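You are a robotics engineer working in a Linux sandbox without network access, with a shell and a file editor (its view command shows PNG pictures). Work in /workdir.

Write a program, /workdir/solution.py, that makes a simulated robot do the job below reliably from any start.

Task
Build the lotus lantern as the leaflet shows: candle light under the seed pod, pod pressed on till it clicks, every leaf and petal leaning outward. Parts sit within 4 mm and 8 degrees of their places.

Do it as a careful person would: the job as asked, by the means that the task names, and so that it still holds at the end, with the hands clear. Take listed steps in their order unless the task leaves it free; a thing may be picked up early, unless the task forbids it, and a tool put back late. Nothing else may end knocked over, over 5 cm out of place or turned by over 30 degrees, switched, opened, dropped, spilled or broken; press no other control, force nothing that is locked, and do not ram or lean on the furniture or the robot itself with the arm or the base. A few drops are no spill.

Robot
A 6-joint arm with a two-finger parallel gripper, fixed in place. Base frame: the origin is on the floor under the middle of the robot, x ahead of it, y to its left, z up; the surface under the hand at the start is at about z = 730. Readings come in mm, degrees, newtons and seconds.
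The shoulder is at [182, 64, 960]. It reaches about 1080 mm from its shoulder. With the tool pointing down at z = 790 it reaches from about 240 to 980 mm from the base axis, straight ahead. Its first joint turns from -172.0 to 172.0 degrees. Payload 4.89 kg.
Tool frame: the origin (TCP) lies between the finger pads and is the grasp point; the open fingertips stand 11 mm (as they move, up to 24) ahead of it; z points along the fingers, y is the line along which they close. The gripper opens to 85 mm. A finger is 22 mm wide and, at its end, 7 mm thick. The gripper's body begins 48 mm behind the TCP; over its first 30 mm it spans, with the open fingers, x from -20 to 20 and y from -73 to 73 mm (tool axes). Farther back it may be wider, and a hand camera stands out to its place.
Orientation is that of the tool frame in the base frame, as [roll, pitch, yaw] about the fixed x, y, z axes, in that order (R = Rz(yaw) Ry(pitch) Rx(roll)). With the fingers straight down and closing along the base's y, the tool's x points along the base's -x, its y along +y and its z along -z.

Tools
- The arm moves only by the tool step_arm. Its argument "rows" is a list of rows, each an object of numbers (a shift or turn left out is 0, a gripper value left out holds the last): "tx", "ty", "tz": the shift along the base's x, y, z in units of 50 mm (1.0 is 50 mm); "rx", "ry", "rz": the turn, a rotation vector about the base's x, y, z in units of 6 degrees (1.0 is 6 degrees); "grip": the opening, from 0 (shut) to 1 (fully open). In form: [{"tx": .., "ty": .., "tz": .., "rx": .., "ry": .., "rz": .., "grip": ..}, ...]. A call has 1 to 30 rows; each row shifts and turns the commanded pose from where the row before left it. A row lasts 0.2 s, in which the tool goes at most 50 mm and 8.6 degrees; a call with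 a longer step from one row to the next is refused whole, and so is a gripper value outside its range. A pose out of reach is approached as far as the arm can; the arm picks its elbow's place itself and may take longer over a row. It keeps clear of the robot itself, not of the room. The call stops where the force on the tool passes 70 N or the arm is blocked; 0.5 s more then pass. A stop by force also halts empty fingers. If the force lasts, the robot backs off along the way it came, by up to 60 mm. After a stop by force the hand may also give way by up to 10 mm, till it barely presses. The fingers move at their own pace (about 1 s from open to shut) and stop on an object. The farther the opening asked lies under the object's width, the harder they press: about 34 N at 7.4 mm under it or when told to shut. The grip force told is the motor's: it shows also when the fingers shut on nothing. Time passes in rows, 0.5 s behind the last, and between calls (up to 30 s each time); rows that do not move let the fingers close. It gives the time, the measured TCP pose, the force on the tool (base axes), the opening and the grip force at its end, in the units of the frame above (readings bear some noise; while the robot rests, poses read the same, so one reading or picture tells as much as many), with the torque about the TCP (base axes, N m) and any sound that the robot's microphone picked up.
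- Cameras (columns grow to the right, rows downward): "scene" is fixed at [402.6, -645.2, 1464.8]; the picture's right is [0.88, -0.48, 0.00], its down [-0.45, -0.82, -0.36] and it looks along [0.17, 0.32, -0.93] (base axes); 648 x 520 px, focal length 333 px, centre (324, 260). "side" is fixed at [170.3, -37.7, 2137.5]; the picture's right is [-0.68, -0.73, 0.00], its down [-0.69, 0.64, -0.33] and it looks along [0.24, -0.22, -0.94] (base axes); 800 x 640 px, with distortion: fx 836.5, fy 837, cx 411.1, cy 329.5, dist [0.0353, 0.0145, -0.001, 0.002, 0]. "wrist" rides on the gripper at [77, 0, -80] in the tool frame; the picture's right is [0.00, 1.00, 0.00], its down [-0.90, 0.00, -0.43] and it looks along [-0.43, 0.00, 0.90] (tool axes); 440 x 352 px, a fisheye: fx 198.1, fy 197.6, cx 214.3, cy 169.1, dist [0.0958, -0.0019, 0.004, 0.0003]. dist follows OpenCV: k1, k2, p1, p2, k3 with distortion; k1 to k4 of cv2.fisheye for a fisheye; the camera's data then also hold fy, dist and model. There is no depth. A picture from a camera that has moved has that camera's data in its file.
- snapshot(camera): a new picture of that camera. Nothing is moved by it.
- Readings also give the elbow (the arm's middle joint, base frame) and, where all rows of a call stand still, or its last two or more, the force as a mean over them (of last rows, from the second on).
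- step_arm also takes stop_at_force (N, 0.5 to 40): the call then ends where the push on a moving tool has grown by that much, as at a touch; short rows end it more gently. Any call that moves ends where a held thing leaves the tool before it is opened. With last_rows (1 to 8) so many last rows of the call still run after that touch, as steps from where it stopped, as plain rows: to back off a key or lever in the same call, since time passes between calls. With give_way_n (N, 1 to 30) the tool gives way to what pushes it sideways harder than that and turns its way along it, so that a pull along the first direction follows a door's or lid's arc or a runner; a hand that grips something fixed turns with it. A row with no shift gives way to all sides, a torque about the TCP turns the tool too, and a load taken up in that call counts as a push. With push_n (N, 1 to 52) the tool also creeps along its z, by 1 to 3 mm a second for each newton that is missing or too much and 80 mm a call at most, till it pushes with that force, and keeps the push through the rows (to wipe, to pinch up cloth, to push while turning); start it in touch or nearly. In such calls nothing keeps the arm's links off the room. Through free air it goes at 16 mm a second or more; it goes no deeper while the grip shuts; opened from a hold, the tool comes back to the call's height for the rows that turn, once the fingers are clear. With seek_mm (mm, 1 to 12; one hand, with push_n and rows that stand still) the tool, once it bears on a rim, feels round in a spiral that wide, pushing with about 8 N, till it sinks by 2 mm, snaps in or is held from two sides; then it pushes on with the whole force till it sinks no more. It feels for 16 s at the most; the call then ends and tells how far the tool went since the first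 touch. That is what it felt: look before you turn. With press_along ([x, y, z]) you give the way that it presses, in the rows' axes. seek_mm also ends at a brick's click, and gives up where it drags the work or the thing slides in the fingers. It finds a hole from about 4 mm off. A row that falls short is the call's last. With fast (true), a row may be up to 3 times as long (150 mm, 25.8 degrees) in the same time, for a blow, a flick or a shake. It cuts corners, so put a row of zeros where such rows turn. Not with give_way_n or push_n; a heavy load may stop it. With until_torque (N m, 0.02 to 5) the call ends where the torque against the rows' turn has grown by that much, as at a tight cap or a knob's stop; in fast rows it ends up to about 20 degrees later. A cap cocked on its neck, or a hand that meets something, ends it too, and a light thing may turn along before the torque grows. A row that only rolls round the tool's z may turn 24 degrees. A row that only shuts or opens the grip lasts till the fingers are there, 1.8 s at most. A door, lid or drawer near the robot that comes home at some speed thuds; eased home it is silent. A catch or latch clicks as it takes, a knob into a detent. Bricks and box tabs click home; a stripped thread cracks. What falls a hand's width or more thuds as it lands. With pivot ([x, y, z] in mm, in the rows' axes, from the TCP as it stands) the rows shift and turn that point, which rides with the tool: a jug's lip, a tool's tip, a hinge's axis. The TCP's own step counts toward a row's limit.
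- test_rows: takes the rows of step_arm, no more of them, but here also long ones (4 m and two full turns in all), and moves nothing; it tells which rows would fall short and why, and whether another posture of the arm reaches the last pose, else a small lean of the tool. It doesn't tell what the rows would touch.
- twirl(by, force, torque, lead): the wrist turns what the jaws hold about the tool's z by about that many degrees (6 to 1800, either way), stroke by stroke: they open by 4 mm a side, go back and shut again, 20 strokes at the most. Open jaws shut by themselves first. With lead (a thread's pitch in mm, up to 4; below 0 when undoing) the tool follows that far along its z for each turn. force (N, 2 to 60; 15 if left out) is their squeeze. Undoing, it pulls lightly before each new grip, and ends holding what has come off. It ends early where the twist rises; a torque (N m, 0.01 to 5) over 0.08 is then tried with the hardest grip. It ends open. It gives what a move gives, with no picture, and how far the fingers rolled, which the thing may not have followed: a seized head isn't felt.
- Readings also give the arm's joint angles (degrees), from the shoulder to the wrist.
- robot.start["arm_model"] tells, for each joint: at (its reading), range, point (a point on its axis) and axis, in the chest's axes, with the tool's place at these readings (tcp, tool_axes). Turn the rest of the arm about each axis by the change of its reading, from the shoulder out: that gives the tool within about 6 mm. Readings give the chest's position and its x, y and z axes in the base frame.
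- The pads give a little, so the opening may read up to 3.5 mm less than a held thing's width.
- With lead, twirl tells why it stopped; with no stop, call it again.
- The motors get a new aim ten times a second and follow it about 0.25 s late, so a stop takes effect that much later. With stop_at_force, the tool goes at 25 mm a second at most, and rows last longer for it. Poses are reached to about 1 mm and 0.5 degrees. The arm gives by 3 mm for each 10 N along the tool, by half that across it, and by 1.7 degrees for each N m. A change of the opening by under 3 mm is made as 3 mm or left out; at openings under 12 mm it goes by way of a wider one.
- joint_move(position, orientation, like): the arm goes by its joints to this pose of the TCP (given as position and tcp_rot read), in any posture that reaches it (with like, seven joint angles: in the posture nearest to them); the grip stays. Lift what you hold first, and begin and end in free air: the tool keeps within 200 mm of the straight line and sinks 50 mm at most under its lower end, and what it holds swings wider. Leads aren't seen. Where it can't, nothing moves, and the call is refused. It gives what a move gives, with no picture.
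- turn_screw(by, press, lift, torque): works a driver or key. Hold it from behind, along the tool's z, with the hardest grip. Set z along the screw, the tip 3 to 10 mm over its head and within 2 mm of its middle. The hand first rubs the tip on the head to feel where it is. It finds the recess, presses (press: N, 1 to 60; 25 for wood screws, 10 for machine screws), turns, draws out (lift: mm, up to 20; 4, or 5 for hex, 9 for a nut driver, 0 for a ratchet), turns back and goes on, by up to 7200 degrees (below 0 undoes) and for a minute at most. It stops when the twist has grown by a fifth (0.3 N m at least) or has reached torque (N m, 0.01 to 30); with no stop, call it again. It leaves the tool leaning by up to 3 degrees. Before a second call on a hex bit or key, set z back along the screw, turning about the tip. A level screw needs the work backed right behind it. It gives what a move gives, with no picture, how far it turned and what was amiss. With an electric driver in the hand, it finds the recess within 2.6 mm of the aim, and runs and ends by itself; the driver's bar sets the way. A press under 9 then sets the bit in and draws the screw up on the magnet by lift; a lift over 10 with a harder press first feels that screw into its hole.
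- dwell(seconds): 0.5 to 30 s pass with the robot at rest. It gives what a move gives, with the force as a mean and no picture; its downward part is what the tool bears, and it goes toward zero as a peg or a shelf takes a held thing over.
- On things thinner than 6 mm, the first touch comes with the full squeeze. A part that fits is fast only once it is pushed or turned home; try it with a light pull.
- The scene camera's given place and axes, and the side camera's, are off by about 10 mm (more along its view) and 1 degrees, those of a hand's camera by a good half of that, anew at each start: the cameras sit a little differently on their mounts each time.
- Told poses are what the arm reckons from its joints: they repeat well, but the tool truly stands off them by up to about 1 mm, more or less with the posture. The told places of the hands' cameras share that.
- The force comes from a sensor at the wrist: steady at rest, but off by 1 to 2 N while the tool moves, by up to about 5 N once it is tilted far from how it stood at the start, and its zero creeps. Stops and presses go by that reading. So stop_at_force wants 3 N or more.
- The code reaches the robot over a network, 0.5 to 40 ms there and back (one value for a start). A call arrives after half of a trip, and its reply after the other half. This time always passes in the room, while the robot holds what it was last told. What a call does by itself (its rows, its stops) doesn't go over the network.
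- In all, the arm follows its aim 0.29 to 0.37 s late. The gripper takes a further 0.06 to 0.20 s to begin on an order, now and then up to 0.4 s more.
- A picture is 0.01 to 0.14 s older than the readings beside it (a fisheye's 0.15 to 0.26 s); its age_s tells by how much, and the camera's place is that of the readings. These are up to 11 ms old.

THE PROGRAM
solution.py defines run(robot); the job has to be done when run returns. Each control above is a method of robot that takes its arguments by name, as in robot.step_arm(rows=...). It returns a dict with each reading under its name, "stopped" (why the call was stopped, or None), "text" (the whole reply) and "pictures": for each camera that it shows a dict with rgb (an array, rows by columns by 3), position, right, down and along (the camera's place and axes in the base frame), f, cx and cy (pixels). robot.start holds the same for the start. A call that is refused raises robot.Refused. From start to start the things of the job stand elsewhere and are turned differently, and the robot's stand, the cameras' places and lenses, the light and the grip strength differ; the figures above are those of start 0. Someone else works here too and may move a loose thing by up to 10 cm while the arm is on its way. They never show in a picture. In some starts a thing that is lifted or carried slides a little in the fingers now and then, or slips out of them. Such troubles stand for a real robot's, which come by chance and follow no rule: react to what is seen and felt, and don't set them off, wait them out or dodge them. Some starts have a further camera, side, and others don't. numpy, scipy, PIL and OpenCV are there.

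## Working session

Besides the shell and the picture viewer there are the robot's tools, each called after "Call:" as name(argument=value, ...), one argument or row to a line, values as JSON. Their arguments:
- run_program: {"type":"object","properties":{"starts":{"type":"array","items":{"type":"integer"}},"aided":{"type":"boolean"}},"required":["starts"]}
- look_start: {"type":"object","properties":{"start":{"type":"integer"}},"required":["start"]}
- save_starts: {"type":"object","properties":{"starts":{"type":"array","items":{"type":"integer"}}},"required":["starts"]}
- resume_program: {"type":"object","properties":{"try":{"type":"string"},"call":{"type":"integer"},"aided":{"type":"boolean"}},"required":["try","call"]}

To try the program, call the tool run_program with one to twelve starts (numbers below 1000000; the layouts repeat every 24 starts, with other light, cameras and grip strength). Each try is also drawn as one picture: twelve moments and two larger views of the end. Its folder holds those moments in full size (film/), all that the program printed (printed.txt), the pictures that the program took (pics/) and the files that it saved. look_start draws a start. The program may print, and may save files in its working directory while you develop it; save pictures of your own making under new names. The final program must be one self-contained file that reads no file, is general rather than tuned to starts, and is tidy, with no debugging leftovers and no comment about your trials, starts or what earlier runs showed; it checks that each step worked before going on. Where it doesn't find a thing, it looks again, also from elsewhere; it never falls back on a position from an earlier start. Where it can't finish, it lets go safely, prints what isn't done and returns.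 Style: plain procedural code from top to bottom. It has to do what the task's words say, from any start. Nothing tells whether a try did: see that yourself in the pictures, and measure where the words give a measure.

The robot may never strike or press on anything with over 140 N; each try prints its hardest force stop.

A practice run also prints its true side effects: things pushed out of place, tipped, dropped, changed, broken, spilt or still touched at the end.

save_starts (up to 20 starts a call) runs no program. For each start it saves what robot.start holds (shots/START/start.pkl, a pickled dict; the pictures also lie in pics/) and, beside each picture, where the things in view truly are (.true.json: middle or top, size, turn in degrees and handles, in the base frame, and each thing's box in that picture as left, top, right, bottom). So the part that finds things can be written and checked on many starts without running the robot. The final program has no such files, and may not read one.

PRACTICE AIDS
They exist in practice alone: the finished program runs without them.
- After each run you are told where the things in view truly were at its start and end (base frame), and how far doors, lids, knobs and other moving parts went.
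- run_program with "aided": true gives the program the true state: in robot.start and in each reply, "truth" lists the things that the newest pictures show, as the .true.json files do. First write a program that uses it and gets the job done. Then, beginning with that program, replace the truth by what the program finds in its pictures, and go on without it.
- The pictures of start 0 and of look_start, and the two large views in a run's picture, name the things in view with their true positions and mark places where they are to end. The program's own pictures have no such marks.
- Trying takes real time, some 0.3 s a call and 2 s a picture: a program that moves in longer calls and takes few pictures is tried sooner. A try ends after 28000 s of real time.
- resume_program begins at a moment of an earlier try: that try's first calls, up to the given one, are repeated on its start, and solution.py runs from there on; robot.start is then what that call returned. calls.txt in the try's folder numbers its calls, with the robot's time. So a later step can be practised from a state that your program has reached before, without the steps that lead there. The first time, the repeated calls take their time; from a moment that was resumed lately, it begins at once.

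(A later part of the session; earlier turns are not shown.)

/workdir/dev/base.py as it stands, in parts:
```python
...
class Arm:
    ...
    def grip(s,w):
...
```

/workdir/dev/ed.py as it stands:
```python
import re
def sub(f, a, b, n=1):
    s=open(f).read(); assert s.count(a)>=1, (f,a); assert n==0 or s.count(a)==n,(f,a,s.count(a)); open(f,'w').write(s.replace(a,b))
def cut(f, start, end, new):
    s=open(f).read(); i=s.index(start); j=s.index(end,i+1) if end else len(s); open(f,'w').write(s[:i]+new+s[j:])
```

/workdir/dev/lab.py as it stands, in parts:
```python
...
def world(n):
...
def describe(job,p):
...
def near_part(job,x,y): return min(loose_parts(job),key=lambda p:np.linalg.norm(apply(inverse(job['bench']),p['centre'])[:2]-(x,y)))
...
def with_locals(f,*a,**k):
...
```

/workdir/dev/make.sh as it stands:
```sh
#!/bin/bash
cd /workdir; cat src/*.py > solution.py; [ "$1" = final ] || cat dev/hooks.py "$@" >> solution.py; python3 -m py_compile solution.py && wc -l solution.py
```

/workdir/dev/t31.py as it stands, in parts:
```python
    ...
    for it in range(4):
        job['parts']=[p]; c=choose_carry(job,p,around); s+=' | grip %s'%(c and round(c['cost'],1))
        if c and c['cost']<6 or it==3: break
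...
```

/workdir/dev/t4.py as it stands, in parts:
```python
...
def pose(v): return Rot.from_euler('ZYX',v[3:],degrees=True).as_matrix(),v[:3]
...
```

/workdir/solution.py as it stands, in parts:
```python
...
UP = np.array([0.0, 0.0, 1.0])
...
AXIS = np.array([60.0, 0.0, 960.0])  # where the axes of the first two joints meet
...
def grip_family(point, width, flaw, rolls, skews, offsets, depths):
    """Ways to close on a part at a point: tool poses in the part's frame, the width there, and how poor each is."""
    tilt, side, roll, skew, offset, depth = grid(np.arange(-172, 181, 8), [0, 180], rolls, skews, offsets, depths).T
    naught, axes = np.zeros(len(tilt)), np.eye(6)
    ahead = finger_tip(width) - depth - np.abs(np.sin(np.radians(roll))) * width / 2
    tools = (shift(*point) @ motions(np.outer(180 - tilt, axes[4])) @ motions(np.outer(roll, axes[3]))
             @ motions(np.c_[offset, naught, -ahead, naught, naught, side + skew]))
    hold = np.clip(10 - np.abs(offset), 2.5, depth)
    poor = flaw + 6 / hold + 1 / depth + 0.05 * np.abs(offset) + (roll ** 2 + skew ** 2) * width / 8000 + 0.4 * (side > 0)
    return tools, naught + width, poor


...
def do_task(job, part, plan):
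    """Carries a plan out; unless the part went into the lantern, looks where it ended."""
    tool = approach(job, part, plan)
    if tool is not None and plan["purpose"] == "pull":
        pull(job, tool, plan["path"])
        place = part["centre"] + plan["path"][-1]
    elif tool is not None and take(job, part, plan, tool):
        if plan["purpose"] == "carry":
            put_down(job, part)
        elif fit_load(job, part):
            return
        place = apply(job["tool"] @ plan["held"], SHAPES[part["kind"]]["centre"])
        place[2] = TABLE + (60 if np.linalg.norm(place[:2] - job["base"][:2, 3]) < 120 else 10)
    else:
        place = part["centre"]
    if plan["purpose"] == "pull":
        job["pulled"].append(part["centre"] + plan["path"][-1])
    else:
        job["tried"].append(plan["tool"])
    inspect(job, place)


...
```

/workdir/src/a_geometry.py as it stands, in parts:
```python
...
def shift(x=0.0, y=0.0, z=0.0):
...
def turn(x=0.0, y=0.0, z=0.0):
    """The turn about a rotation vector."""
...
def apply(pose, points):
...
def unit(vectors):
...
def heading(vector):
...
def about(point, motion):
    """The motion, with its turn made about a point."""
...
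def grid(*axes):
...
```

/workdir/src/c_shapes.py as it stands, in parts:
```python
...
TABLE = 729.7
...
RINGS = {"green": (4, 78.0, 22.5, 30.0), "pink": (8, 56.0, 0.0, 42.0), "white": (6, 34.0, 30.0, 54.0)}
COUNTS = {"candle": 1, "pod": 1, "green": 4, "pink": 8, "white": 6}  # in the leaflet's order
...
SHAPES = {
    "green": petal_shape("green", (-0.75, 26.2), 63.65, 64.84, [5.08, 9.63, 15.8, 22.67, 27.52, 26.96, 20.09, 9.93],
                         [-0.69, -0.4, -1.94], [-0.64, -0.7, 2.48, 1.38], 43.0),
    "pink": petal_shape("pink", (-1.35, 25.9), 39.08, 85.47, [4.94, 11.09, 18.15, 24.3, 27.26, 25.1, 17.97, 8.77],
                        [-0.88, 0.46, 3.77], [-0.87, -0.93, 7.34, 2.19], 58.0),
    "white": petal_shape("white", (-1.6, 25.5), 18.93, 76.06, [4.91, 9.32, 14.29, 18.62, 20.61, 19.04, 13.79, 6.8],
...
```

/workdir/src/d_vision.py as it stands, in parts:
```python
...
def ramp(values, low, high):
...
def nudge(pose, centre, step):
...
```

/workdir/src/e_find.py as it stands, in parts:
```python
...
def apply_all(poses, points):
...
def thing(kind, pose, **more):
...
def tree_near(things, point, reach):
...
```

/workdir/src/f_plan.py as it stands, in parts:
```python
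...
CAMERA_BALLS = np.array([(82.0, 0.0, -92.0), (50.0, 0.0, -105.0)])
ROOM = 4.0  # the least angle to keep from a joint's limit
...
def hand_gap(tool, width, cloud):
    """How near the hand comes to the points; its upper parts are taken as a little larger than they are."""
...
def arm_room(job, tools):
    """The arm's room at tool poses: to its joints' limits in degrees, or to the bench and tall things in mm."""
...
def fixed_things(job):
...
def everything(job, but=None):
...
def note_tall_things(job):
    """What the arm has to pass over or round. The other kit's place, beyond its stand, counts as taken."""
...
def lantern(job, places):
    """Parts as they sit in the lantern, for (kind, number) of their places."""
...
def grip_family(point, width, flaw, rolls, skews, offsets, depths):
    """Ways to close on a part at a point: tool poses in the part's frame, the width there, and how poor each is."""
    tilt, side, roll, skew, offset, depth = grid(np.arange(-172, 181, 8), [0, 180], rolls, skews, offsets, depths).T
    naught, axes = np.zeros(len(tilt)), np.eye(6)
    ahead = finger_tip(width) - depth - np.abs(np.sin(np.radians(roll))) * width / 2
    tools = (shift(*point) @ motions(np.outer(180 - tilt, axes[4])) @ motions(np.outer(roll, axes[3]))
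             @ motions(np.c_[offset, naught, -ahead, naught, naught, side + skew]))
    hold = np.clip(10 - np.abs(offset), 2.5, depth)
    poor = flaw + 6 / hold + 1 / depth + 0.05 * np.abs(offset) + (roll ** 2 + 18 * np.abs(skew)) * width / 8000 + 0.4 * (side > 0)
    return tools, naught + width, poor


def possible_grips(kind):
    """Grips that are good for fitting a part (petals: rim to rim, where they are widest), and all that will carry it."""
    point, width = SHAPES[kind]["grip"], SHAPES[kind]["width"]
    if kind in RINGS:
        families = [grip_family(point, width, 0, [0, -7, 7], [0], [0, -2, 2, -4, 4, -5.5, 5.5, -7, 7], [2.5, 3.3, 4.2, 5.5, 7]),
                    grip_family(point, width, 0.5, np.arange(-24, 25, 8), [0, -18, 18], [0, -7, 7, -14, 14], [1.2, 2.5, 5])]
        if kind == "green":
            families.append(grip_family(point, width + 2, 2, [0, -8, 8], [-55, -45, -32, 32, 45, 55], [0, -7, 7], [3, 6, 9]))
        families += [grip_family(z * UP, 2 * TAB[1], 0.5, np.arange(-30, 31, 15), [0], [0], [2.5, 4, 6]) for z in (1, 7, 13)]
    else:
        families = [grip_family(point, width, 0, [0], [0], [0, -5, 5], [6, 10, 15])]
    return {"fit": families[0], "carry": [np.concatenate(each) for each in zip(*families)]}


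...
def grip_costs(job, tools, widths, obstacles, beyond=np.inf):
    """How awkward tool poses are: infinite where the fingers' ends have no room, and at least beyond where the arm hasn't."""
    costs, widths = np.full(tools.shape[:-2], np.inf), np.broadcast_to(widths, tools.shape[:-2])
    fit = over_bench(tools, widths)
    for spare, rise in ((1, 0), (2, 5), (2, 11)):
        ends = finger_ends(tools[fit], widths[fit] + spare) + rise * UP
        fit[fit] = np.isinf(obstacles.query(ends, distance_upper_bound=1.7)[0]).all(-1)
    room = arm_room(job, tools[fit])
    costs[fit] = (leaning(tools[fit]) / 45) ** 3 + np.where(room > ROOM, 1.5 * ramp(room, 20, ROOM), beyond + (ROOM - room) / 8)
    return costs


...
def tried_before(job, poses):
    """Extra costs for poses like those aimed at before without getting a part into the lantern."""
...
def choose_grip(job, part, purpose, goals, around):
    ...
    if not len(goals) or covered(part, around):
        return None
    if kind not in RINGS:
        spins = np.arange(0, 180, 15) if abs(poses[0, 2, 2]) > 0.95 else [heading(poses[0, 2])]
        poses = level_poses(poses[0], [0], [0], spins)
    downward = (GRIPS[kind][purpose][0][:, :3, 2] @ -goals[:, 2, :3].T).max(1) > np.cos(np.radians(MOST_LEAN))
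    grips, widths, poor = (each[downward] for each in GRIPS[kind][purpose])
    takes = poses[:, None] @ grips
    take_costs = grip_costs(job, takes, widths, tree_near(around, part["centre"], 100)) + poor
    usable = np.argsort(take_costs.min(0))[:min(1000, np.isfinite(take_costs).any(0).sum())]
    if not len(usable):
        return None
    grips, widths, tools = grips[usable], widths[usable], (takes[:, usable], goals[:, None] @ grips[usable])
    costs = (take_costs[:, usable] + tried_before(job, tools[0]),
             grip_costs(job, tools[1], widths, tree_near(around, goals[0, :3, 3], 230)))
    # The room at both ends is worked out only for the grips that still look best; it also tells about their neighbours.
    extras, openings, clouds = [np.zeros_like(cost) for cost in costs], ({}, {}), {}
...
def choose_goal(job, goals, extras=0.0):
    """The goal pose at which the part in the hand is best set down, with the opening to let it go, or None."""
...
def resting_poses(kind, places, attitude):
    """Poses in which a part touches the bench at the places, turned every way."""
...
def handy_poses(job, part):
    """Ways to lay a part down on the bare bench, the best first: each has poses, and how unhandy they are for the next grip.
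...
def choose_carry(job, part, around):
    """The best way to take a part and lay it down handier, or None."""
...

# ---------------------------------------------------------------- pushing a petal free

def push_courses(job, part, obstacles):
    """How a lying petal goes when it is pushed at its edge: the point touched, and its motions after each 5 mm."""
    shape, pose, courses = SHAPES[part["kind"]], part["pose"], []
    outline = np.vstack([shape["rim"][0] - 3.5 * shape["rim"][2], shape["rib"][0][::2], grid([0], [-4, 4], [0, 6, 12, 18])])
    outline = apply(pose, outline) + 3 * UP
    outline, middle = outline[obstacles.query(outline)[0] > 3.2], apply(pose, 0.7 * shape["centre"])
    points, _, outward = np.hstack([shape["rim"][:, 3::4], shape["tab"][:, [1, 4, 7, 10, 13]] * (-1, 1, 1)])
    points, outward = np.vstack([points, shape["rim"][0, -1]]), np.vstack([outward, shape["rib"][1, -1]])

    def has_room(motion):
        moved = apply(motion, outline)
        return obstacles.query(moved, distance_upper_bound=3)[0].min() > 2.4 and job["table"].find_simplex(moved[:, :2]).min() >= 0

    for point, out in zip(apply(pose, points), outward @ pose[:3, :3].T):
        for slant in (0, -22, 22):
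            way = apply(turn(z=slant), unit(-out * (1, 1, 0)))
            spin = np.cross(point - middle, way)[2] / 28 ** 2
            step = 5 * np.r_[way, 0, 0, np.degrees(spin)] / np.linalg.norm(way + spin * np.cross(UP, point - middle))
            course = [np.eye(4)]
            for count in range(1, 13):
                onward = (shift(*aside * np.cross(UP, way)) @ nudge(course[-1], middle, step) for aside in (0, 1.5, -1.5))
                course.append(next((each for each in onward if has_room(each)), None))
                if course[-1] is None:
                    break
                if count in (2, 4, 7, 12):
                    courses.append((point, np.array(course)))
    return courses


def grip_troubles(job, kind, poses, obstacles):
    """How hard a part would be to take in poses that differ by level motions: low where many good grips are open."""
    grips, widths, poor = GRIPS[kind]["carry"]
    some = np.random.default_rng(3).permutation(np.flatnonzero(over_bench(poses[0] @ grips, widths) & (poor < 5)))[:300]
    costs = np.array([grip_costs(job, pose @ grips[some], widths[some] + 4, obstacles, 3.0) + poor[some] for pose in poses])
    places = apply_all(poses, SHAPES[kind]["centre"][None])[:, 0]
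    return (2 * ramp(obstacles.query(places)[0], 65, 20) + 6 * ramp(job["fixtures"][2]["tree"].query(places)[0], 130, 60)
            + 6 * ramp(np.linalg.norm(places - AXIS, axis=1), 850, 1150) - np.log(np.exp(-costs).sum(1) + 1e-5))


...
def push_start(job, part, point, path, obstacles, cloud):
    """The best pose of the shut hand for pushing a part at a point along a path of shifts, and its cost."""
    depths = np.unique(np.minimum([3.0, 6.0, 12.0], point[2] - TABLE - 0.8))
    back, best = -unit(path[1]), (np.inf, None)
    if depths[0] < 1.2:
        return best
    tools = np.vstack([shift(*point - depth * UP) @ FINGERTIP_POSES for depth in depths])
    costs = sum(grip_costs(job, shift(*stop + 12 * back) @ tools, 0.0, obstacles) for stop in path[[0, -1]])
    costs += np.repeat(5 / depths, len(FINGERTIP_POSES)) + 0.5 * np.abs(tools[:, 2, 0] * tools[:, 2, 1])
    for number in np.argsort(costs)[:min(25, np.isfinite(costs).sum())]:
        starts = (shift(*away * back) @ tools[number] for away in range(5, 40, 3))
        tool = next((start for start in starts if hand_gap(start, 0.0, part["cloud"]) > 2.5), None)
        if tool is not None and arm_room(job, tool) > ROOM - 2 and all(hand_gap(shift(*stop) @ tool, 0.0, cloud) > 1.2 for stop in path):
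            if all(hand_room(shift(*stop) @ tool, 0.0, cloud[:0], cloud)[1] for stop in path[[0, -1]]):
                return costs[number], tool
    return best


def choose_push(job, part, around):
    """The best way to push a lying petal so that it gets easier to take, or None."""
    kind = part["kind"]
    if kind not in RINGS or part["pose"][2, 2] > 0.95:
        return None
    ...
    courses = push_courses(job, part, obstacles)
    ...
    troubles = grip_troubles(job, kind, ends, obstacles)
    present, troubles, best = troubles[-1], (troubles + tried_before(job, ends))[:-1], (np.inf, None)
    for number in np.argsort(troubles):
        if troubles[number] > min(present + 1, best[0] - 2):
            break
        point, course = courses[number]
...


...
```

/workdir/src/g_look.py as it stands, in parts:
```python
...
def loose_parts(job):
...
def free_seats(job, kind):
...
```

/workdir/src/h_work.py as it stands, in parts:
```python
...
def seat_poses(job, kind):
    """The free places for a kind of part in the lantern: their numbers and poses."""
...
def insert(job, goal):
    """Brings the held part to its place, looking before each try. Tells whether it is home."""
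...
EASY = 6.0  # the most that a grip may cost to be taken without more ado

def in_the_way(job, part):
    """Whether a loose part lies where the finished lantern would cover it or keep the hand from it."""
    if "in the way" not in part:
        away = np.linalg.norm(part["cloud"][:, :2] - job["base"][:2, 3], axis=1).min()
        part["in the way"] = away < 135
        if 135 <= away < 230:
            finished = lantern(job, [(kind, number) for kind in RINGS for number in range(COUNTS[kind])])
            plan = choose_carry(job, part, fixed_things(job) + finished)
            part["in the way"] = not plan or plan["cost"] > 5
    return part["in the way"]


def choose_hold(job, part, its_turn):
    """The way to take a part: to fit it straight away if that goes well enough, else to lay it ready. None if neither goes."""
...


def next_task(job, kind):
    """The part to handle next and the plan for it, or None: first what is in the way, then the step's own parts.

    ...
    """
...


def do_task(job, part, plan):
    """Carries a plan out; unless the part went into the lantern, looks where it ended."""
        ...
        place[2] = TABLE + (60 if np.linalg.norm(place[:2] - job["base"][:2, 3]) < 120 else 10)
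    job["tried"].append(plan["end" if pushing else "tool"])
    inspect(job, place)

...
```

```bash
cd /workdir && cat > /tmp/p.py <<'E'
import sys; sys.path.insert(0,'dev')
from ed import *
f='src/f_plan.py'
cut(f,'        if kind == "green":','        families += [grip_family(z * UP','''        tools, widths, poor = grip_family(point, width + 1, 1, [0, -8, 8], [0], [0, -6, 6], [3, 6])
        families += [(about(point, turn(*angle * SHAPES[kind]["rest"][2, :3])) @ tools, widths, poor + abs(angle) / 25)
                     for angle in ((-48, -36, -24, -12, 12, 24, 36, 48) if kind == "green" else (-14, 14))]
''')
sub(f,'(roll ** 2 + 18 * np.abs(skew)) * width / 8000','(roll ** 2 + skew ** 2) * width / 8000')
sub(f,'''    return (2 * ramp(obstacles.query(places)[0], 65, 20) + 6 * ramp(job["fixtures"][2]["tree"].query(places)[0], 130, 60)
''','''    tall = cKDTree(np.vstack([each["cloud"][::3, :2] for each in job["fixtures"][:3]]))
    return (2 * ramp(obstacles.query(places)[0], 65, 20) + 8 * ramp(tall.query(places[:, :2])[0], 120, 0)
''')
E
python3 /tmp/p.py; python3 dev/t31.py "[(6,34,-111),(7,0,191),(21,215,-281),(20,174,-337),(12,226,-245),(0,97,-24),(19,88,-416),(18,131,-407),(3,234,-280),(8,237,-293),(10,194,-363),(13,226,-339),(3,-79,191),(7,-73,247),(9,-14,190),(10,-6,204),(16,-14,-135),(7,214,-292)]"
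```

```text
6 white(34,-111,z7 r763 roll0) | grip None t1 T2.5->1.6 lean 2 n5 | grip None t2 T1.4->0.8 lean 2 n3 | grip 7.7 t2 T0.6->1.0 lean 2 n3 | grip 5.3
7 pink(0,191,z19 r629 roll6) | grip None t0 T4.5->0.1 lean 2 n13 | grip 1.0
21 green(215,-281,z13 r1059 roll1) | grip None t9 T13.5->14.4 lean 37 n5 | grip None t8 T12.2->13.5 lean 37 n3 | grip None t8 T12.0->13.6 lean 37 n3 | grip None
20 white(174,-337,z5 r1070 roll0) | grip None t2 T17.1->15.4 lean 46 n8 | grip None t1 T13.6->13.3 lean 46 n13 | grip 5.5
12 white(226,-245,z6 r1025 roll0) | grip None t5 T19.4->13.4 lean 27 n8 | grip None t10 T12.4->11.9 lean 27 n5 | grip 8.0 t4 T11.3->11.3 lean 37 n8 | grip 4.6
0 white(97,-24,z13 r755 roll-31) | grip 11.2 t1 T6.5->4.0 lean 2 n13 | grip 9.7 t1 T3.7->3.2 lean 2 n8 | grip 6.8 t1 T2.8->2.6 lean 2 n5 | grip 10.8
19 green(88,-416,z13 r1063 roll0) | grip None t4 T15.8->13.1 lean 46 n8 | grip 5.7
18 green(131,-407,z12 r1052 roll1) | grip 6.5 t2 T10.9->6.7 lean 53 n13 | grip 1.4
3 green(234,-280,z13 r1041 roll0) | grip 6.6 t6 T17.4->12.2 lean 37 n13 | grip None t8 T10.2->11.2 lean 27 n3 | grip None t10 T10.0->11.3 lean 27 n3 | grip None
8 green(237,-293,z12 r1050 roll0) | grip 4.9
10 green(194,-363,z14 r1068 roll0) | grip 5.2
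13 white(226,-339,z5 r1046 roll-2) | grip 5.0
3 pink(-79,191,z21 r525 roll0) | grip 7.5 t0 T3.2->1.4 lean 2 n5 | grip 2.7
7 pink(-73,247,z22 r545 roll-16) | grip 6.8 t2 T2.5->1.8 lean 2 n5 | grip 2.4
9 pink(-14,190,z19 r621 roll0) | grip None t0 T3.2->0.9 lean 2 n8 | grip 1.8
10 pink(-6,204,z22 r625 roll-16) | grip 10.0 t1 T4.4->1.1 lean 2 n13 | grip 2.1
16 white(-14,-135,z6 r776 roll-1) | grip None t3 T1.0->0.3 lean 2 n5 | grip 5.5
7 green(214,-292,z13 r1044 roll0) | grip 7.1 t3 T12.2->7.5 lean 38 n13 | grip 2.6
```

View /workdir/v/a.png

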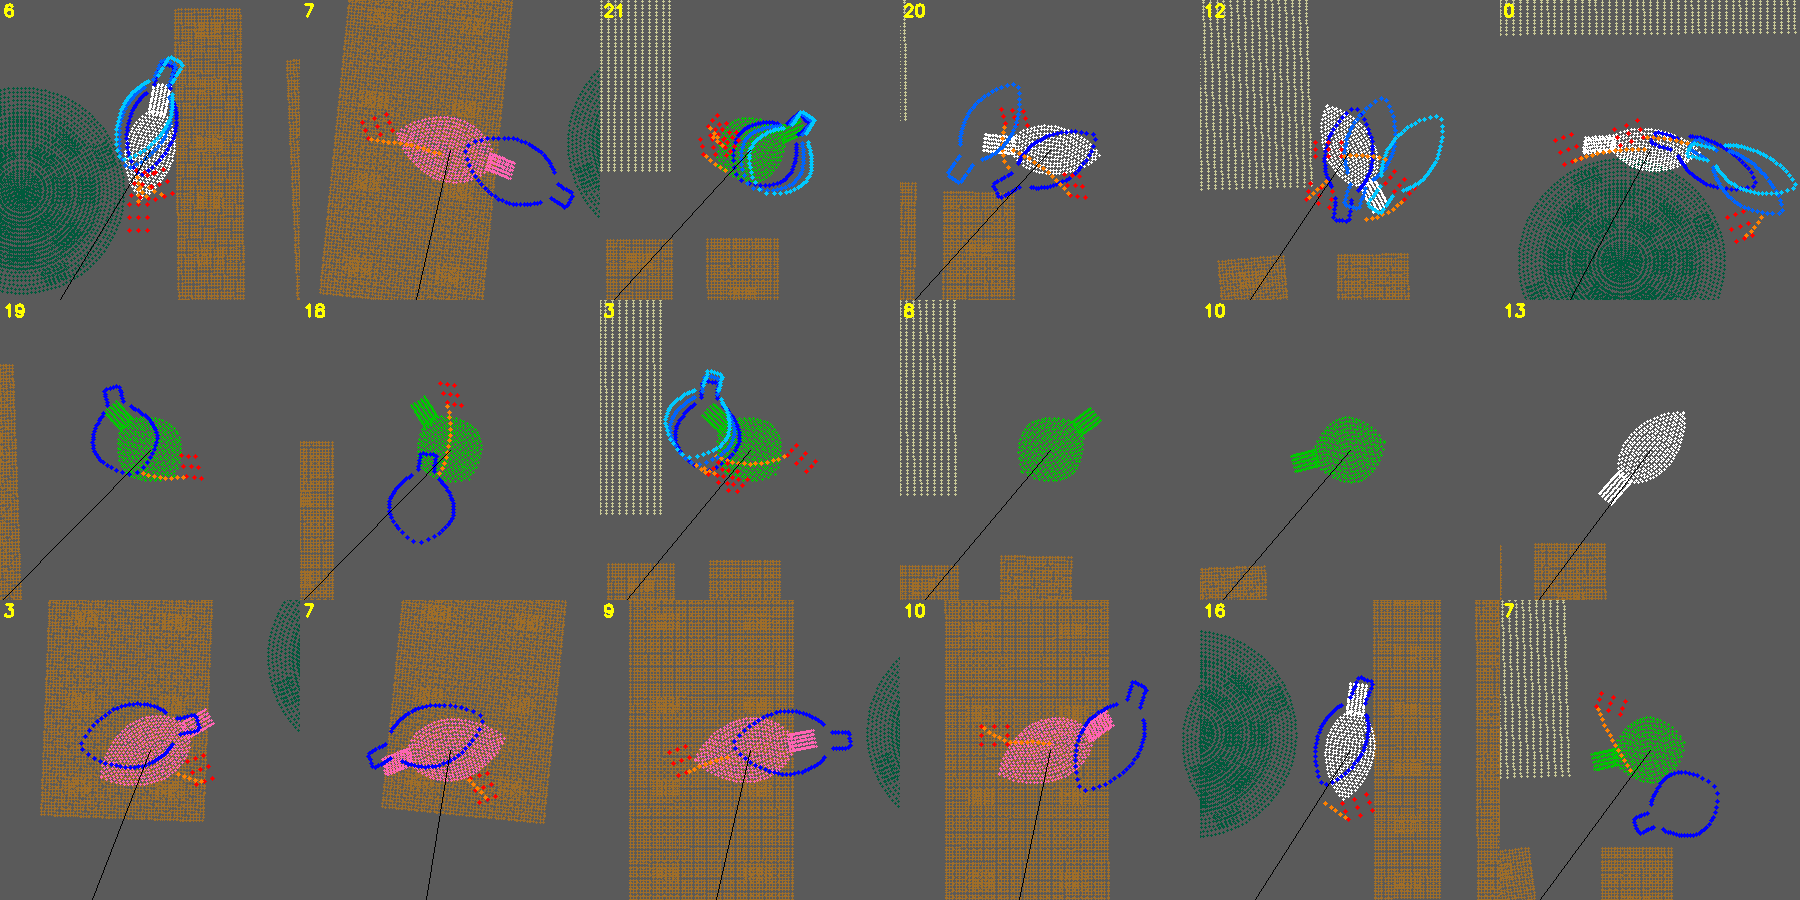

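```bash
cd /workdir && cat > /tmp/p.py <<'E'
import sys; sys.path.insert(0,'dev')
from ed import *
f='src/f_plan.py'
sub(f,'''    room = arm_room(job, tools[fit])
    costs[fit]''','''    for centres, radius in ((grid([0], [-52, 52], [-74]), 12), (np.array([(0, 0, -100), CAMERA_BALLS[0]]), 33)):
        fit[fit] = np.isinf(obstacles.query(apply_all(tools[fit], centres), distance_upper_bound=radius)[0]).all(-1)
    room = arm_room(job, tools[fit])
    costs[fit]''')
sub(f,"infinite where the fingers' ends have no room","infinite where the hand plainly has no room")
sub(f,'tree_near(around, part["centre"], 100)','tree_near(around, part["centre"], 160)')
sub(f,'[:min(25, np.isfinite(costs).sum())]','[:min(40, np.isfinite(costs).sum())]')
E
python3 /tmp/p.py; python3 /tmp/t.py | tail -15;  python3 dev/t31.py "[(21,215,-281),(12,226,-245),(3,234,-280)]"
```

```text
 [-53.43  89.26  17.08 150.06  73.17 161.45  11.08  11.08   4.41  46.23]]
[array([ 389.37, -645.2 ,  729.7 ]), array([ 413.7 , -533.28,  729.7 ]), array([ 341.56, -581.06,  729.7 ]), array([ 317.25, -684.99,  729.7 ])]
1.8 (np.float64(-10.496911139665329), None) [np.float64(-10.5), np.float64(-6.7), np.float64(-0.3), np.float64(7.4)] 5.291118570355373
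2.1 (np.float64(-10.496911139665357), None) [np.float64(-10.5), np.float64(-5.2), np.float64(-0.0), np.float64(8.5)] 5.291118570355405
2.2 (np.float64(-10.206823631503752), None) [np.float64(-10.2), np.float64(-6.5), np.float64(-0.0), np.float64(7.4)] 5.291118570355412
2.3 (np.float64(-10.206823631503639), None) [np.float64(-10.2), np.float64(-5.2), np.float64(-0.0), np.float64(8.9)] 5.291118570355291
2.6 (np.float64(-10.286572917749552), None) [np.float64(-10.3), np.float64(-6.3), np.float64(0.2), np.float64(7.1)] 5.2911185703553265
2.7 (np.float64(-10.005993818160995), None) [np.float64(-10.0), np.float64(-6.3), np.float64(0.2), np.float64(7.4)] 5.291118570355316
2.7 (np.float64(-10.005993818161038), None) [np.float64(-10.0), np.float64(-5.2), np.float64(0.2), np.float64(8.9)] 5.291118570355348
2.9 (np.float64(-10.002643327720811), None) [np.float64(-10.0), np.float64(-4.2), np.float64(1.5), np.float64(9.2)] 5.291118570355323
3.0 (np.float64(-10.00264332772076), None) [np.float64(-10.0), np.float64(-4.0), np.float64(1.5), np.float64(9.4)] 5.291118570355383
3.1 (np.float64(-5.950394138689262), None) [np.float64(-6.0), np.float64(-0.1), np.float64(8.6), np.float64(15.0)] 6.125693391035174
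3.2 (np.float64(-10.286572917749638), None) [np.float64(-10.3), np.float64(-6.1), np.float64(0.4), np.float64(7.3)] 5.291118570355341
3.3 (np.float64(-9.827478428523094), None) [np.float64(-9.8), np.float64(-6.1), np.float64(0.4), np.float64(7.4)] 5.291118570355334
--
21 green(215,-281,z13 r1059 roll1) | grip None t5 T14.7->14.8 lean 37 n8 | grip None t6 T12.6->14.9 lean 37 n3 | grip None t6 T13.0->15.6 lean 37 n3 | grip None
12 white(226,-245,z6 r1025 roll0) | grip None t3 T19.5->13.4 lean 27 n8 | grip None t8 T12.4->12.0 lean 27 n5 | grip 8.0 t3 T11.4->11.5 lean 37 n8 | grip 4.6
3 green(234,-280,z13 r1041 roll0) | grip 6.6 t2 T17.4->10.4 lean 46 n13 | grip 1.5Traceback (most recent call last):
  File "/tmp/t.py", line 18, in <module>
    print(A[i].round(0),'room %.1f R %.1f poor %.1f w%.0f lean %d'%(room[i],R[i],poor[i],w[i],leaning(t[i])),hand_room(t[i],w[i],p['cloud'],cl)[0].round(1))
                                                                                                             ^^^^^^^^^^^^^^^^^^^^^^^^^^^^^^^^^^^^^^^^^^^
AttributeError: 'float' object has no attribute 'round'
```

```bash
cd /workdir && sed -i 's/\[0\].round(1))/)/' /tmp/t.py; cat >> /tmp/t.py <<'E'
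goals=handy_poses(job,p)[0][0]
r,l=with_locals(choose_grip,job,p,'carry',goals,around); print(r,len(l['usable']),np.isfinite(l['costs'][1]).any(0).sum(),[len(o) for o in l['openings']])
E
python3 /tmp/t.py | tail -15
```

```text
[-56.  91.  13. 143.  64. 150.] room 6.9 R 6.9 poor 5.3 w57 lean 45 (5.0, np.float64(72.29220761043439))
[-57.  92.  16. 155.  59. 153.] room 10.2 R 4.4 poor 5.6 w57 lean 53 (5.0, np.float64(72.29220761043439))
[-56.  93.  10. 142.  64. 150.] room 3.8 R 3.8 poor 4.1 w57 lean 45 (5.0, np.float64(72.29220761043439))
[-57.  93.  14. 153.  59. 153.] room 7.6 R 2.6 poor 4.9 w57 lean 53 (5.0, np.float64(72.29220761043439))
[-56.  93.   8. 140.  64. 150.] room 2.1 R 2.1 poor 5.6 w57 lean 45 (5.0, np.float64(72.29220761043439))
[-53.  92.   7. 135.  76. 160.] room 1.0 R 1.0 poor 4.8 w57 lean 38 (np.float64(4.716820197758641), np.float64(63.29220761043439))
[-53.  92.   7. 135.  76. -20.] room 1.0 R 1.0 poor 5.2 w57 lean 38 (np.float64(0.013265004940727465), None)
[-57.  91.  18. 156.  59. 153.] room 12.3 R -0.3 poor 5.3 w57 lean 53 (5.0, np.float64(72.29220761043439))
{'tool': array([[   0.61,   -0.48,    0.63,  836.07],
       [  -0.32,   -0.88,   -0.36, -706.73],
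       [   0.72,    0.02,   -0.69,  752.59],
       [   0.  ,    0.  ,    0.  ,    1.  ]]), 'width': np.float64(57.29220761043439), 'opening': np.float64(63.29220761043439), 'held': array([[-0.9 , -0.4 ,  0.16, 17.81],
       [-0.43,  0.81, -0.4 , 28.58],
       [ 0.03, -0.43, -0.9 , 51.01],
       [ 0.  ,  0.  ,  0.  ,  1.  ]]), 'purpose': 'carry', 'cost': np.float64(5.398933599787933)} 49 47 [2, 1]
```

```bash
cd /workdir && cat > /tmp/p.py <<'E'
import sys; sys.path.insert(0,'dev')
from ed import *
f='src/h_work.py'
cut(f,'def next_task','def do_task','''def neighbours(job, part):
    """The loose parts that lie close to a part, or hinder the grip that would be best without them."""
    alone = dict(job, parts=[each for each in job["parts"] if "seat" in each])
    note_tall_things(alone)
    plan, found = choose_carry(alone, part, everything(alone)), []
    for other in loose_parts(job):
        room = other["tree"].query(part["cloud"][::5])[0].min() - 25
        if plan:
            alone["tall"] = cKDTree(other["cloud"] * (other["cloud"][:, 2:] > TABLE + 25))
            room = min(room, hand_gap(plan["tool"], plan["opening"], other["cloud"]), arm_room(alone, plan["tool"]))
        if room < ROOM and other is not part:
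            found.append(other)
    return found


def with_neighbours(job, group):
    """The parts of a group, and after them their neighbours."""
    yield from group
    known = [id(part) for part in group]
    for other in (other for part in group for other in neighbours(job, part)):
        if id(other) not in known:
            known.append(id(other))
            yield other


def next_task(job, kind):
    """The part to handle next and the plan for it, or None: first what is in the way, then the step's own parts.

    Where none of them is easy to take, their neighbours are cleared away, then a push is tried, and last a poor grip.
    """
    loose = sorted(loose_parts(job), key=lambda part: np.linalg.norm(part["centre"] - job["focus"]))
    clutter = [part for part in loose if kind in RINGS and in_the_way(job, part)]
    for group in (clutter, [part for part in loose if part["kind"] == kind]):
        tasks = []
        for part in with_neighbours(job, group):
            its_turn = part["kind"] == kind and (group is not clutter or all(other is part for other in clutter))
            plan = choose_hold(job, part, its_turn)
            if plan and plan["cost"] < EASY + 1 + (plan["purpose"] == "fit"):
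                return part, plan
            tasks.append((part, plan))
        poor = [task for task in tasks if task[1]]
        for part, _ in tasks if job["pushes"] < 3 or not poor else []:
            plan = choose_push(job, part, everything(job, part))
            if plan:
                return part, plan
        if poor:
            return min(poor, key=lambda task: task[1]["cost"])
    return None


''')
sub('dev/t31.py',"job['parts']=[p]; c=choose","job['parts']=[p]; note_tall_things(job); c=choose")
E
python3 /tmp/p.py; cat > dev/t20.py <<'E'
from lab import *
# dry run of the task order: every plan is taken to work
for n in eval(sys.argv[1]):
    job=world(n); s=[]; t=time.time(); job['load']=None
    for it in range(70):
        steps=[k for k in COUNTS if free_seats(job,k)]
        if not steps: break
        task=next_task(job,steps[0])
        if not task: s.append('STUCK '+str([describe(job,p) for p in loose_parts(job) if p['kind']==steps[0]])); break
        p,pl=task; job['parts']=[q for q in job['parts'] if q is not p]; note_tall_things(job); k=p['kind']
        job['pushes']=(job['pushes']+1)*(pl['purpose']=='push')
        if pl['purpose']=='push': job['parts'].append(thing(k,pl['end'])); job['tried'].append(pl['end']); s.append(k[:2]+'PUSH')
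        else:
            job['load']=(k,pl['held']); job['tool']=pl['tool']; job['width']=pl['width']
            if pl['purpose']=='fit':
                N,G=seat_poses(job,k); c=choose_goal(job,G,2-2*(G[:,:3,0]@unit((job['base'][:3,3]-AXIS)*(1,1,0)))**4); job['parts']+=lantern(job,[(k,N[c[0]])]); s.append('.' if pl['cost']<6 else '.%.0f'%pl['cost'])
            else:
                for G,e in handy_poses(job,p):
                    c=choose_goal(job,G,e)
                    if c: break
                g=G[c[0]]
                if k in RINGS and g[2,:3]@SHAPES[k]['rest'][2,:3]<.98: g=resting_poses(k,[np.r_[apply(g,SHAPES[k]['centre'])[:2],TABLE]],SHAPES[k]['rest'])[c[0]%12]
                job['parts'].append(thing(k,g)); job['tried'].append(pl['tool']); s.append(k[:2]+'%.0f'%pl['cost'])
            job['load']=None
        job['focus']=job['parts'][-1]['centre'] if pl['purpose']!='fit' else p['centre']; note_tall_things(job)
    print(n,'t%d'%(time.time()-t),' '.join(s),flush=True)
E
(timeout 560 python3 dev/t20.py "[21,3,6,12,20,0,9,7]" > /tmp/a.txt 2>&1 & timeout 560 python3 dev/t20.py "[19,18,16,10,8,13,4,1]" > /tmp/b.txt 2>&1; wait); cat /tmp/a.txt /tmp/b.txt
```

```text
21 t18 . . pi5 pi5 wh1 wh5 wh2 wh2 . . . wh3 grPUSH STUCK ['green(210,-303,z13 r1070 roll1)']
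3 t25 . . wh2 wh2 pi2 piPUSH . gr1 . . gr6 . . . . pi4 . . . . . . . . . . wh5 .
6 t42 . . pi4 pi1 wh2 wh2 wh1 whPUSH . . . wh1 . . . . . . . . . . . . . . STUCK ['white(54,-113,z7 r781 roll0)']
12 t25 . . pi3 pi1 wh2 wh2 wh2 wh2 piPUSH pi2 . gr2 . . . . . . . . pi4 . . . . . . . whPUSH wh3 . whPUSH whPUSH wh6 .
20 t34 . . pi2 wh2 gr1 pi1 pi1 piPUSH pi9 . . . . . . . pi3 . pi4 . . pi2 . . wh2 . . wh2 . wh4 . .6 whPUSH STUCK ['white(193,-337,z5 r1084 roll0)']
0 t21 . . pi3 pi3 wh4 whPUSH whPUSH whPUSH . . . . . . . . . . . . . . . . wh4 . STUCK ['white(62,-127,z13 r780 roll-31)']
9 t24 . . wh2 wh2 piPUSH pi5 . gr1 . gr4 . gr5 . . . . pi2 . . . pi4 . . wh1 . . . . wh4 . STUCK []
7 t23 . . pi7 pi1 wh4 wh3 wh2 pi1 pi2 piPUSH pi1 . . . grPUSH gr2 . . . . . . . . pi1 . . . wh2 . wh2 . . wh2 .
19 t25 . . pi4 wh2 wh2 wh5 wh2 . . . grPUSH gr6 . . . . . . pi3 . . . wh5 . . . . . .
18 t18 . . wh3 wh2 wh2 wh6 gr1 . gr3 . gr6 . gr2 . . . . . pi4 . . . . . . . . wh2 . .
16 t31 . . wh2 whPUSH whPUSH wh6 whPUSH wh6 whPUSH wh3 . . . gr4 . . . . . . . . pi1 . . . . . wh2 . wh5 .
10 t26 . . wh3 wh3 wh2 pi4 piPUSH pi2 . . gr5 . grPUSH gr2 . . . pi2 . . pi2 . . . pi3 . . . . . wh2 . wh4 .
8 t23 . . wh2 wh2 wh4 . . gr2 . gr5 . . pi2 . . pi4 . . .6 pi2 . . wh2 . . . wh3 . . .
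13 t16 . . pi3 pi5 wh2 wh2 pi4 gr4 . . gr3 . . . . . pi2 . . pi2 . pi2 . . . . . . . wh5 .
4 t24 . . pi2 . . .8 gr4 . . . . . . . . pi2 . wh2 . wh1 . . . wh1 . wh6 .
1 t26 . . pi2 wh1 pi6 wh2 wh2 . . . wh2 gr2 . . . pi3 . . . pi2 . pi5 . . . .7 . . . .
```

```bash
cd /workdir && cat > dev/t33.py <<'E'
from lab import *
for n,x,y in eval(sys.argv[1]):
    job=world(n); p=near_part(job,x,y); job['parts']=[p]; note_tall_things(job); around=fixed_things(job)
    print(n,describe(job,p))
    pl,l=with_locals(choose_push,job,p,around); T=np.array(l['troubles']); ob=l['obstacles']; print('present',l['present'],len(T),np.bincount([len(c) for _,c in l['courses']]))
    ok=[]
    for r,k in enumerate(np.argsort(T)):
        point,course=l['courses'][k]; path=apply_all(course,point[None])[:,0]-point
        (c,tool),m=with_locals(push_start,job,p,point,path,ob,l['cloud'])
        if tool is not None: ok.append(k)
        if r<6 or tool is not None: print('  %d T%.1f c%.1f'%(r,T[k],c),point-p['centre'],'z%.1f'%(point[2]-TABLE),path[-1],'costs' in m and np.isfinite(m['costs']).sum())
        if len(ok)>=4: break
E
python3 dev/t33.py "[(6,34,-111),(16,-14,-135),(0,97,-24)]"
```

```text
6 white(34,-111,z7 r763 roll0)
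present 2.460777521928167 47 [ 0  0  0 26  0 13  0  0  7  0  0  0  0  1]
  0 T1.2 cinf [-40.05  10.01   4.91] z12.7 [  8.12 -17.52   0.  ] 209
  1 T1.2 cinf [-40.05  10.01   4.91] z12.7 [  4.73 -18.7    0.  ] 145
  2 T1.3 cinf [-40.05  10.01   4.91] z12.7 [  2.11 -19.42   0.  ] 146
  3 T1.4 c0.4 [-40.05  10.01   4.91] z12.7 [20.29  1.    0.  ] 802
  4 T1.5 cinf [-40.05  10.01   4.91] z12.7 [  0.49 -19.92   0.  ] 179
  5 T1.6 cinf [ 39.93 -14.63   2.01] z9.8 [ 2.39 34.25  0.  ] 167
  8 T1.9 c0.4 [-40.94   5.34   4.85] z12.7 [4.63 8.93 0.  ] 1646
  9 T1.9 c0.4 [-40.05  10.01   4.91] z12.7 [10.01 -0.08  0.  ] 1082
  10 T1.9 c0.9 [52.5  -3.04 -1.44] z6.4 [ 0.07 -9.97  0.  ] 951
16 white(-14,-135,z6 r776 roll-1)
present 1.0014188339177275 76 [ 0  0  0 32  0 28  0  0 15  0  0  0  0  1]
  0 T-0.5 cinf [  9.86 -20.58   0.78] z6.6 [-1.99  9.83  0.  ] 35
  1 T-0.4 cinf [ 19.76 -18.23   2.5 ] z8.3 [-2.7   9.63  0.  ] 107
  2 T-0.3 cinf [ 40.61 -12.45   2.83] z8.6 [-8.62 33.66  0.  ] 130
  3 T-0.3 cinf [  9.86 -20.58   0.78] z6.6 [3.06 9.52 0.  ] 34
  4 T-0.3 cinf [ 40.61 -12.45   2.83] z8.6 [ 6.15 33.84  0.  ] 161
  5 T-0.3 cinf [  9.86 -20.58   0.78] z6.6 [-5.59  8.34  0.  ] 40
  14 T0.0 c0.6 [-40.64   7.75   4.04] z9.8 [12.24 17.13  0.  ] 1680
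  20 T0.1 c0.6 [-41.28   3.05   3.91] z9.7 [ 9.63 17.63  0.  ] 1372
  28 T0.3 c0.6 [-41.28   3.05   3.91] z9.7 [19.04 30.16  0.  ] 1340
  39 T0.5 c1.7 [57.17 -6.12 -2.09] z3.7 [-59.37   8.62   0.  ] 300
0 white(97,-24,z13 r755 roll-31)
present 6.5114028573267815 111 [ 0  0  0 42  0 26  0  0 24  0  0  0  0 19]
  0 T3.7 c0.7 [ 3.63 57.22 -4.8 ] z7.9 [  9.19 -59.15   0.  ] 1260
  1 T4.2 cinf [ 3.63 57.22 -4.8 ] z7.9 [ 33.18 -48.69   0.  ] 551
  2 T4.6 cinf [ 3.63 57.22 -4.8 ] z7.9 [ 23.96 -25.49   0.  ] 559
  3 T4.7 c0.4 [ -4.2  -40.7    7.34] z20.1 [-10.05  16.68   0.  ] 1645
  4 T4.7 c0.4 [ -4.2  -40.7    7.34] z20.1 [-8.63 17.52  0.  ] 1655
  5 T4.8 cinf [ 3.63 57.22 -4.8 ] z7.9 [ 15.31 -13.08   0.  ] 570
  21 T5.3 c0.4 [ -4.2  -40.7    7.34] z20.1 [-9.12  4.26  0.  ] 1663
```

```bash
cd /workdir && cat > /tmp/p.py <<'E'
import sys; sys.path.insert(0,'dev')
from ed import *
f='src/f_plan.py'
sub(f,'''onward = (shift(*aside * np.cross(UP, way)) @ nudge(course[-1], middle, step) for aside in (0, 1.5, -1.5))
''','''onward = (nudge(course[-1], apply(course[-1], middle), step + np.r_[aside * np.cross(UP, way), 0, 0, twist])
                          for aside, twist in grid([0, 1.2, -1.2], [0, 1.5, -1.5]))
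''')
sub(f,'''                if course[-1] is None:
                    break
''','''                if course[-1] is None:
                    break
                step[:3] = apply(turn(z=step[5]), step[:3])
''')
sub(f,'''        return obstacles.query(moved, distance_upper_bound=3)[0].min() > 2.4 and job["table"].find_simplex(moved[:, :2]).min() >= 0
''','''        return (obstacles.query(moved, distance_upper_bound=3)[0].min() > 2.4 and job["table"].find_simplex(moved[:, :2]).min() >= 0
                and np.linalg.norm(apply(motion, middle) - AXIS) < max(np.linalg.norm(middle - AXIS) + 4, FARTHEST))
''')
sub(f,'''# ---------------------------------------------------------------- pushing a petal free
''','''# ---------------------------------------------------------------- pushing a petal free

FARTHEST = 1070.0  # nothing is pushed farther from the arm's axes than this

''')
sub(f,'''    present, troubles, best = troubles[-1], (troubles + tried_before(job, ends))[:-1], (np.inf, None)
    for number in np.argsort(troubles):
        if troubles[number] > min(present + 1, best[0] - 2):
''','''    present, best = troubles[-1], (np.inf, None)
    for number in np.argsort(troubles[:-1]):
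        if troubles[number] > min(present - gain, best[0] - 0.3):
''')
sub(f,'''def choose_push(job, part, around):
    """The best way to push a lying petal so that it gets easier to take, or None."""''','''def choose_push(job, part, around, gain):
    """The best way to push a lying petal so that it gets easier to take by the gain at least, or None."""''')
sub(f,'''+ 0.5 * np.abs(tools[:, 2, 0] * tools[:, 2, 1])
''','''+ 0.5 * np.abs(tools[:, 2, 0] * tools[:, 2, 1]) + tried_before(job, tools)
''')
f='src/h_work.py'
cut(f,'        poor = [task for','def do_task','''        poor = [task for task in tasks if task[1]]
        for gain in [0.3] * (job["pushes"] < 3) if poor else [0.3, -1.5] * (job["pushes"] < 8 or group is not clutter):
            for part, _ in tasks:
                plan = choose_push(job, part, everything(job, part), gain)
                if plan:
                    return part, plan
        if poor:
            return min(poor, key=lambda task: task[1]["cost"])
    return None


''')
sub(f,'''job["tried"].append(plan["end" if pushing else "tool"])''','''job["tried"].append(plan["tool"])''')
cut(f,'def in_the_way','def choose_hold','''def in_the_way(job, part):
    """Whether a loose part lies where the finished lantern would cover it or make it hard to get at."""
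    if "in the way" not in part:
        away = np.linalg.norm(part["cloud"][:, :2] - job["base"][:2, 3], axis=1).min()
        part["in the way"] = away < 135 or np.linalg.norm(part["centre"] - AXIS) > 1020
        if 135 <= away < 230:
            finished = lantern(job, [(kind, number) for kind in RINGS for number in range(COUNTS[kind])])
            plan = choose_carry(job, part, fixed_things(job) + finished)
            part["in the way"] = not plan or plan["cost"] > 5
    return part["in the way"]


''')
sub('dev/t31.py','choose_push,job,p,around)','choose_push,job,p,around,-1)')
sub('dev/t33.py','choose_push,job,p,around)','choose_push,job,p,around,-1)')
sub('dev/t20.py',"job['parts'].append(thing(k,pl['end'])); job['tried'].append(pl['end']); s.append(k[:2]+'PUSH')","job['parts'].append(thing(k,settle(job,k,pl['end']))); job['tried'].append(pl['tool']); s.append(k[:2]+'PUSH%d'%len(pl['path']))")
sub('dev/t20.py',"for n in eval","""def settle(job,k,pose):
    c=apply(pose,SHAPES[k]['centre']); g=about(c,turn(z=heading(c-pose[:3,3])))@resting_poses(k,[np.r_[c[:2],TABLE]],SHAPES[k]['rest'])[0]
    return g if tree_near(everything(job),c,150).query(apply(g,SHAPES[k]['cloud']))[0].min()>4 else pose
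for n in eval""")
E
python3 /tmp/p.py;(timeout 560 python3 dev/t20.py "[21,3,6,12,20,0,9,7]" > /tmp/a.txt 2>&1 & timeout 560 python3 dev/t20.py "[19,18,16,10,8,13,4,1]" > /tmp/b.txt 2>&1; wait); cat /tmp/a.txt /tmp/b.txt
```

```text
21 t20 . . pi5 pi5 wh1 wh5 wh2 wh2 wh3 gr5 . . . . . . pi3 . . . . pi6 . pi4 . wh2 . . . . . .
3 t23 . . wh2 wh2 wh4 gr7 pi2 piPUSH5 . gr1 . . . . . . pi4 . . . . . . . . . . .
6 t24 . . pi4 pi1 wh2 wh2 wh1 whPUSH5 whPUSH5 wh8 . . . wh1 . . . . . . . . . . . . . . .
12 t25 . . pi3 pi1 wh2 wh2 wh2 wh2 piPUSH8 pi1 whPUSH13 whPUSH13 wh6 . gr2 . . . . . . . . pi4 . . . . . . . . .
20 t35 . . pi2 wh2 gr1 pi1 pi1 piPUSH3 whPUSH8 wh3 whPUSH13 wh5 pi9 . . . . . . . pi3 . pi4 . . pi2 . . wh2 . . wh2 . . . wh4 .
0 t11 . . pi3 pi3 wh4 whPUSH13 wh2 . . . . . . . . . . . . . . . wh4 . . wh4 .
9 t25 . . wh2 wh2 gr4 wh4 piPUSH3 gr5 . . . gr1 . . . pi2 . . . pi5 . pi4 . . wh1 . . . . . STUCK []
7 t27 . . pi7 pi1 wh4 wh3 gr2 wh2 pi1 pi2 piPUSH13 pi1 grPUSH13 gr3 . . . . . . . . . . . pi1 . . . wh2 . wh2 . . wh2 .
19 t23 . . pi4 wh2 wh2 wh5 wh2 grPUSH8 gr6 . . . . . . . . . pi3 . . . wh5 . . . . . .
18 t16 . . wh3 wh2 wh2 wh6 gr6 gr2 . gr1 . . gr3 . . . . . pi4 . . . . . . . . wh2 . .
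16 t53 . . wh2 gr4 whPUSH3 whPUSH13 whPUSH3 wh5 whPUSH13 wh3 . . . . . . . . . . . pi1 . . . . wh2 . wh2 . wh5 .
10 t24 . . wh3 wh3 gr5 gr5 wh2 pi4 piPUSH13 pi2 . . . . . pi2 . . pi2 . . . . pi3 . . . . . wh2 . wh4 .
8 t18 . . wh2 wh2 wh4 gr2 gr5 . . . . . . . pi4 . . pi2 . pi2 . . wh2 . . . wh3 . . .
13 t17 . . pi3 pi5 wh2 wh2 pi4 gr3 wh5 . . gr4 . . . . . pi2 . . pi2 . pi2 . . . . . . . .
4 t25 . . pi2 gr4 . . . .8 . . . . . . . pi2 . wh2 . wh1 . . . wh1 . wh6 .
1 t27 . . pi2 wh1 pi6 wh2 wh2 . . . wh2 gr2 . . . pi3 . . . pi2 . pi5 . . . .7 . . . .
```

```bash
cd /workdir && dev/make.sh && df -h . | tail -1
```

```text
1956 solution.py
/dev/vda        252G  2.9G   79G   4% /
```

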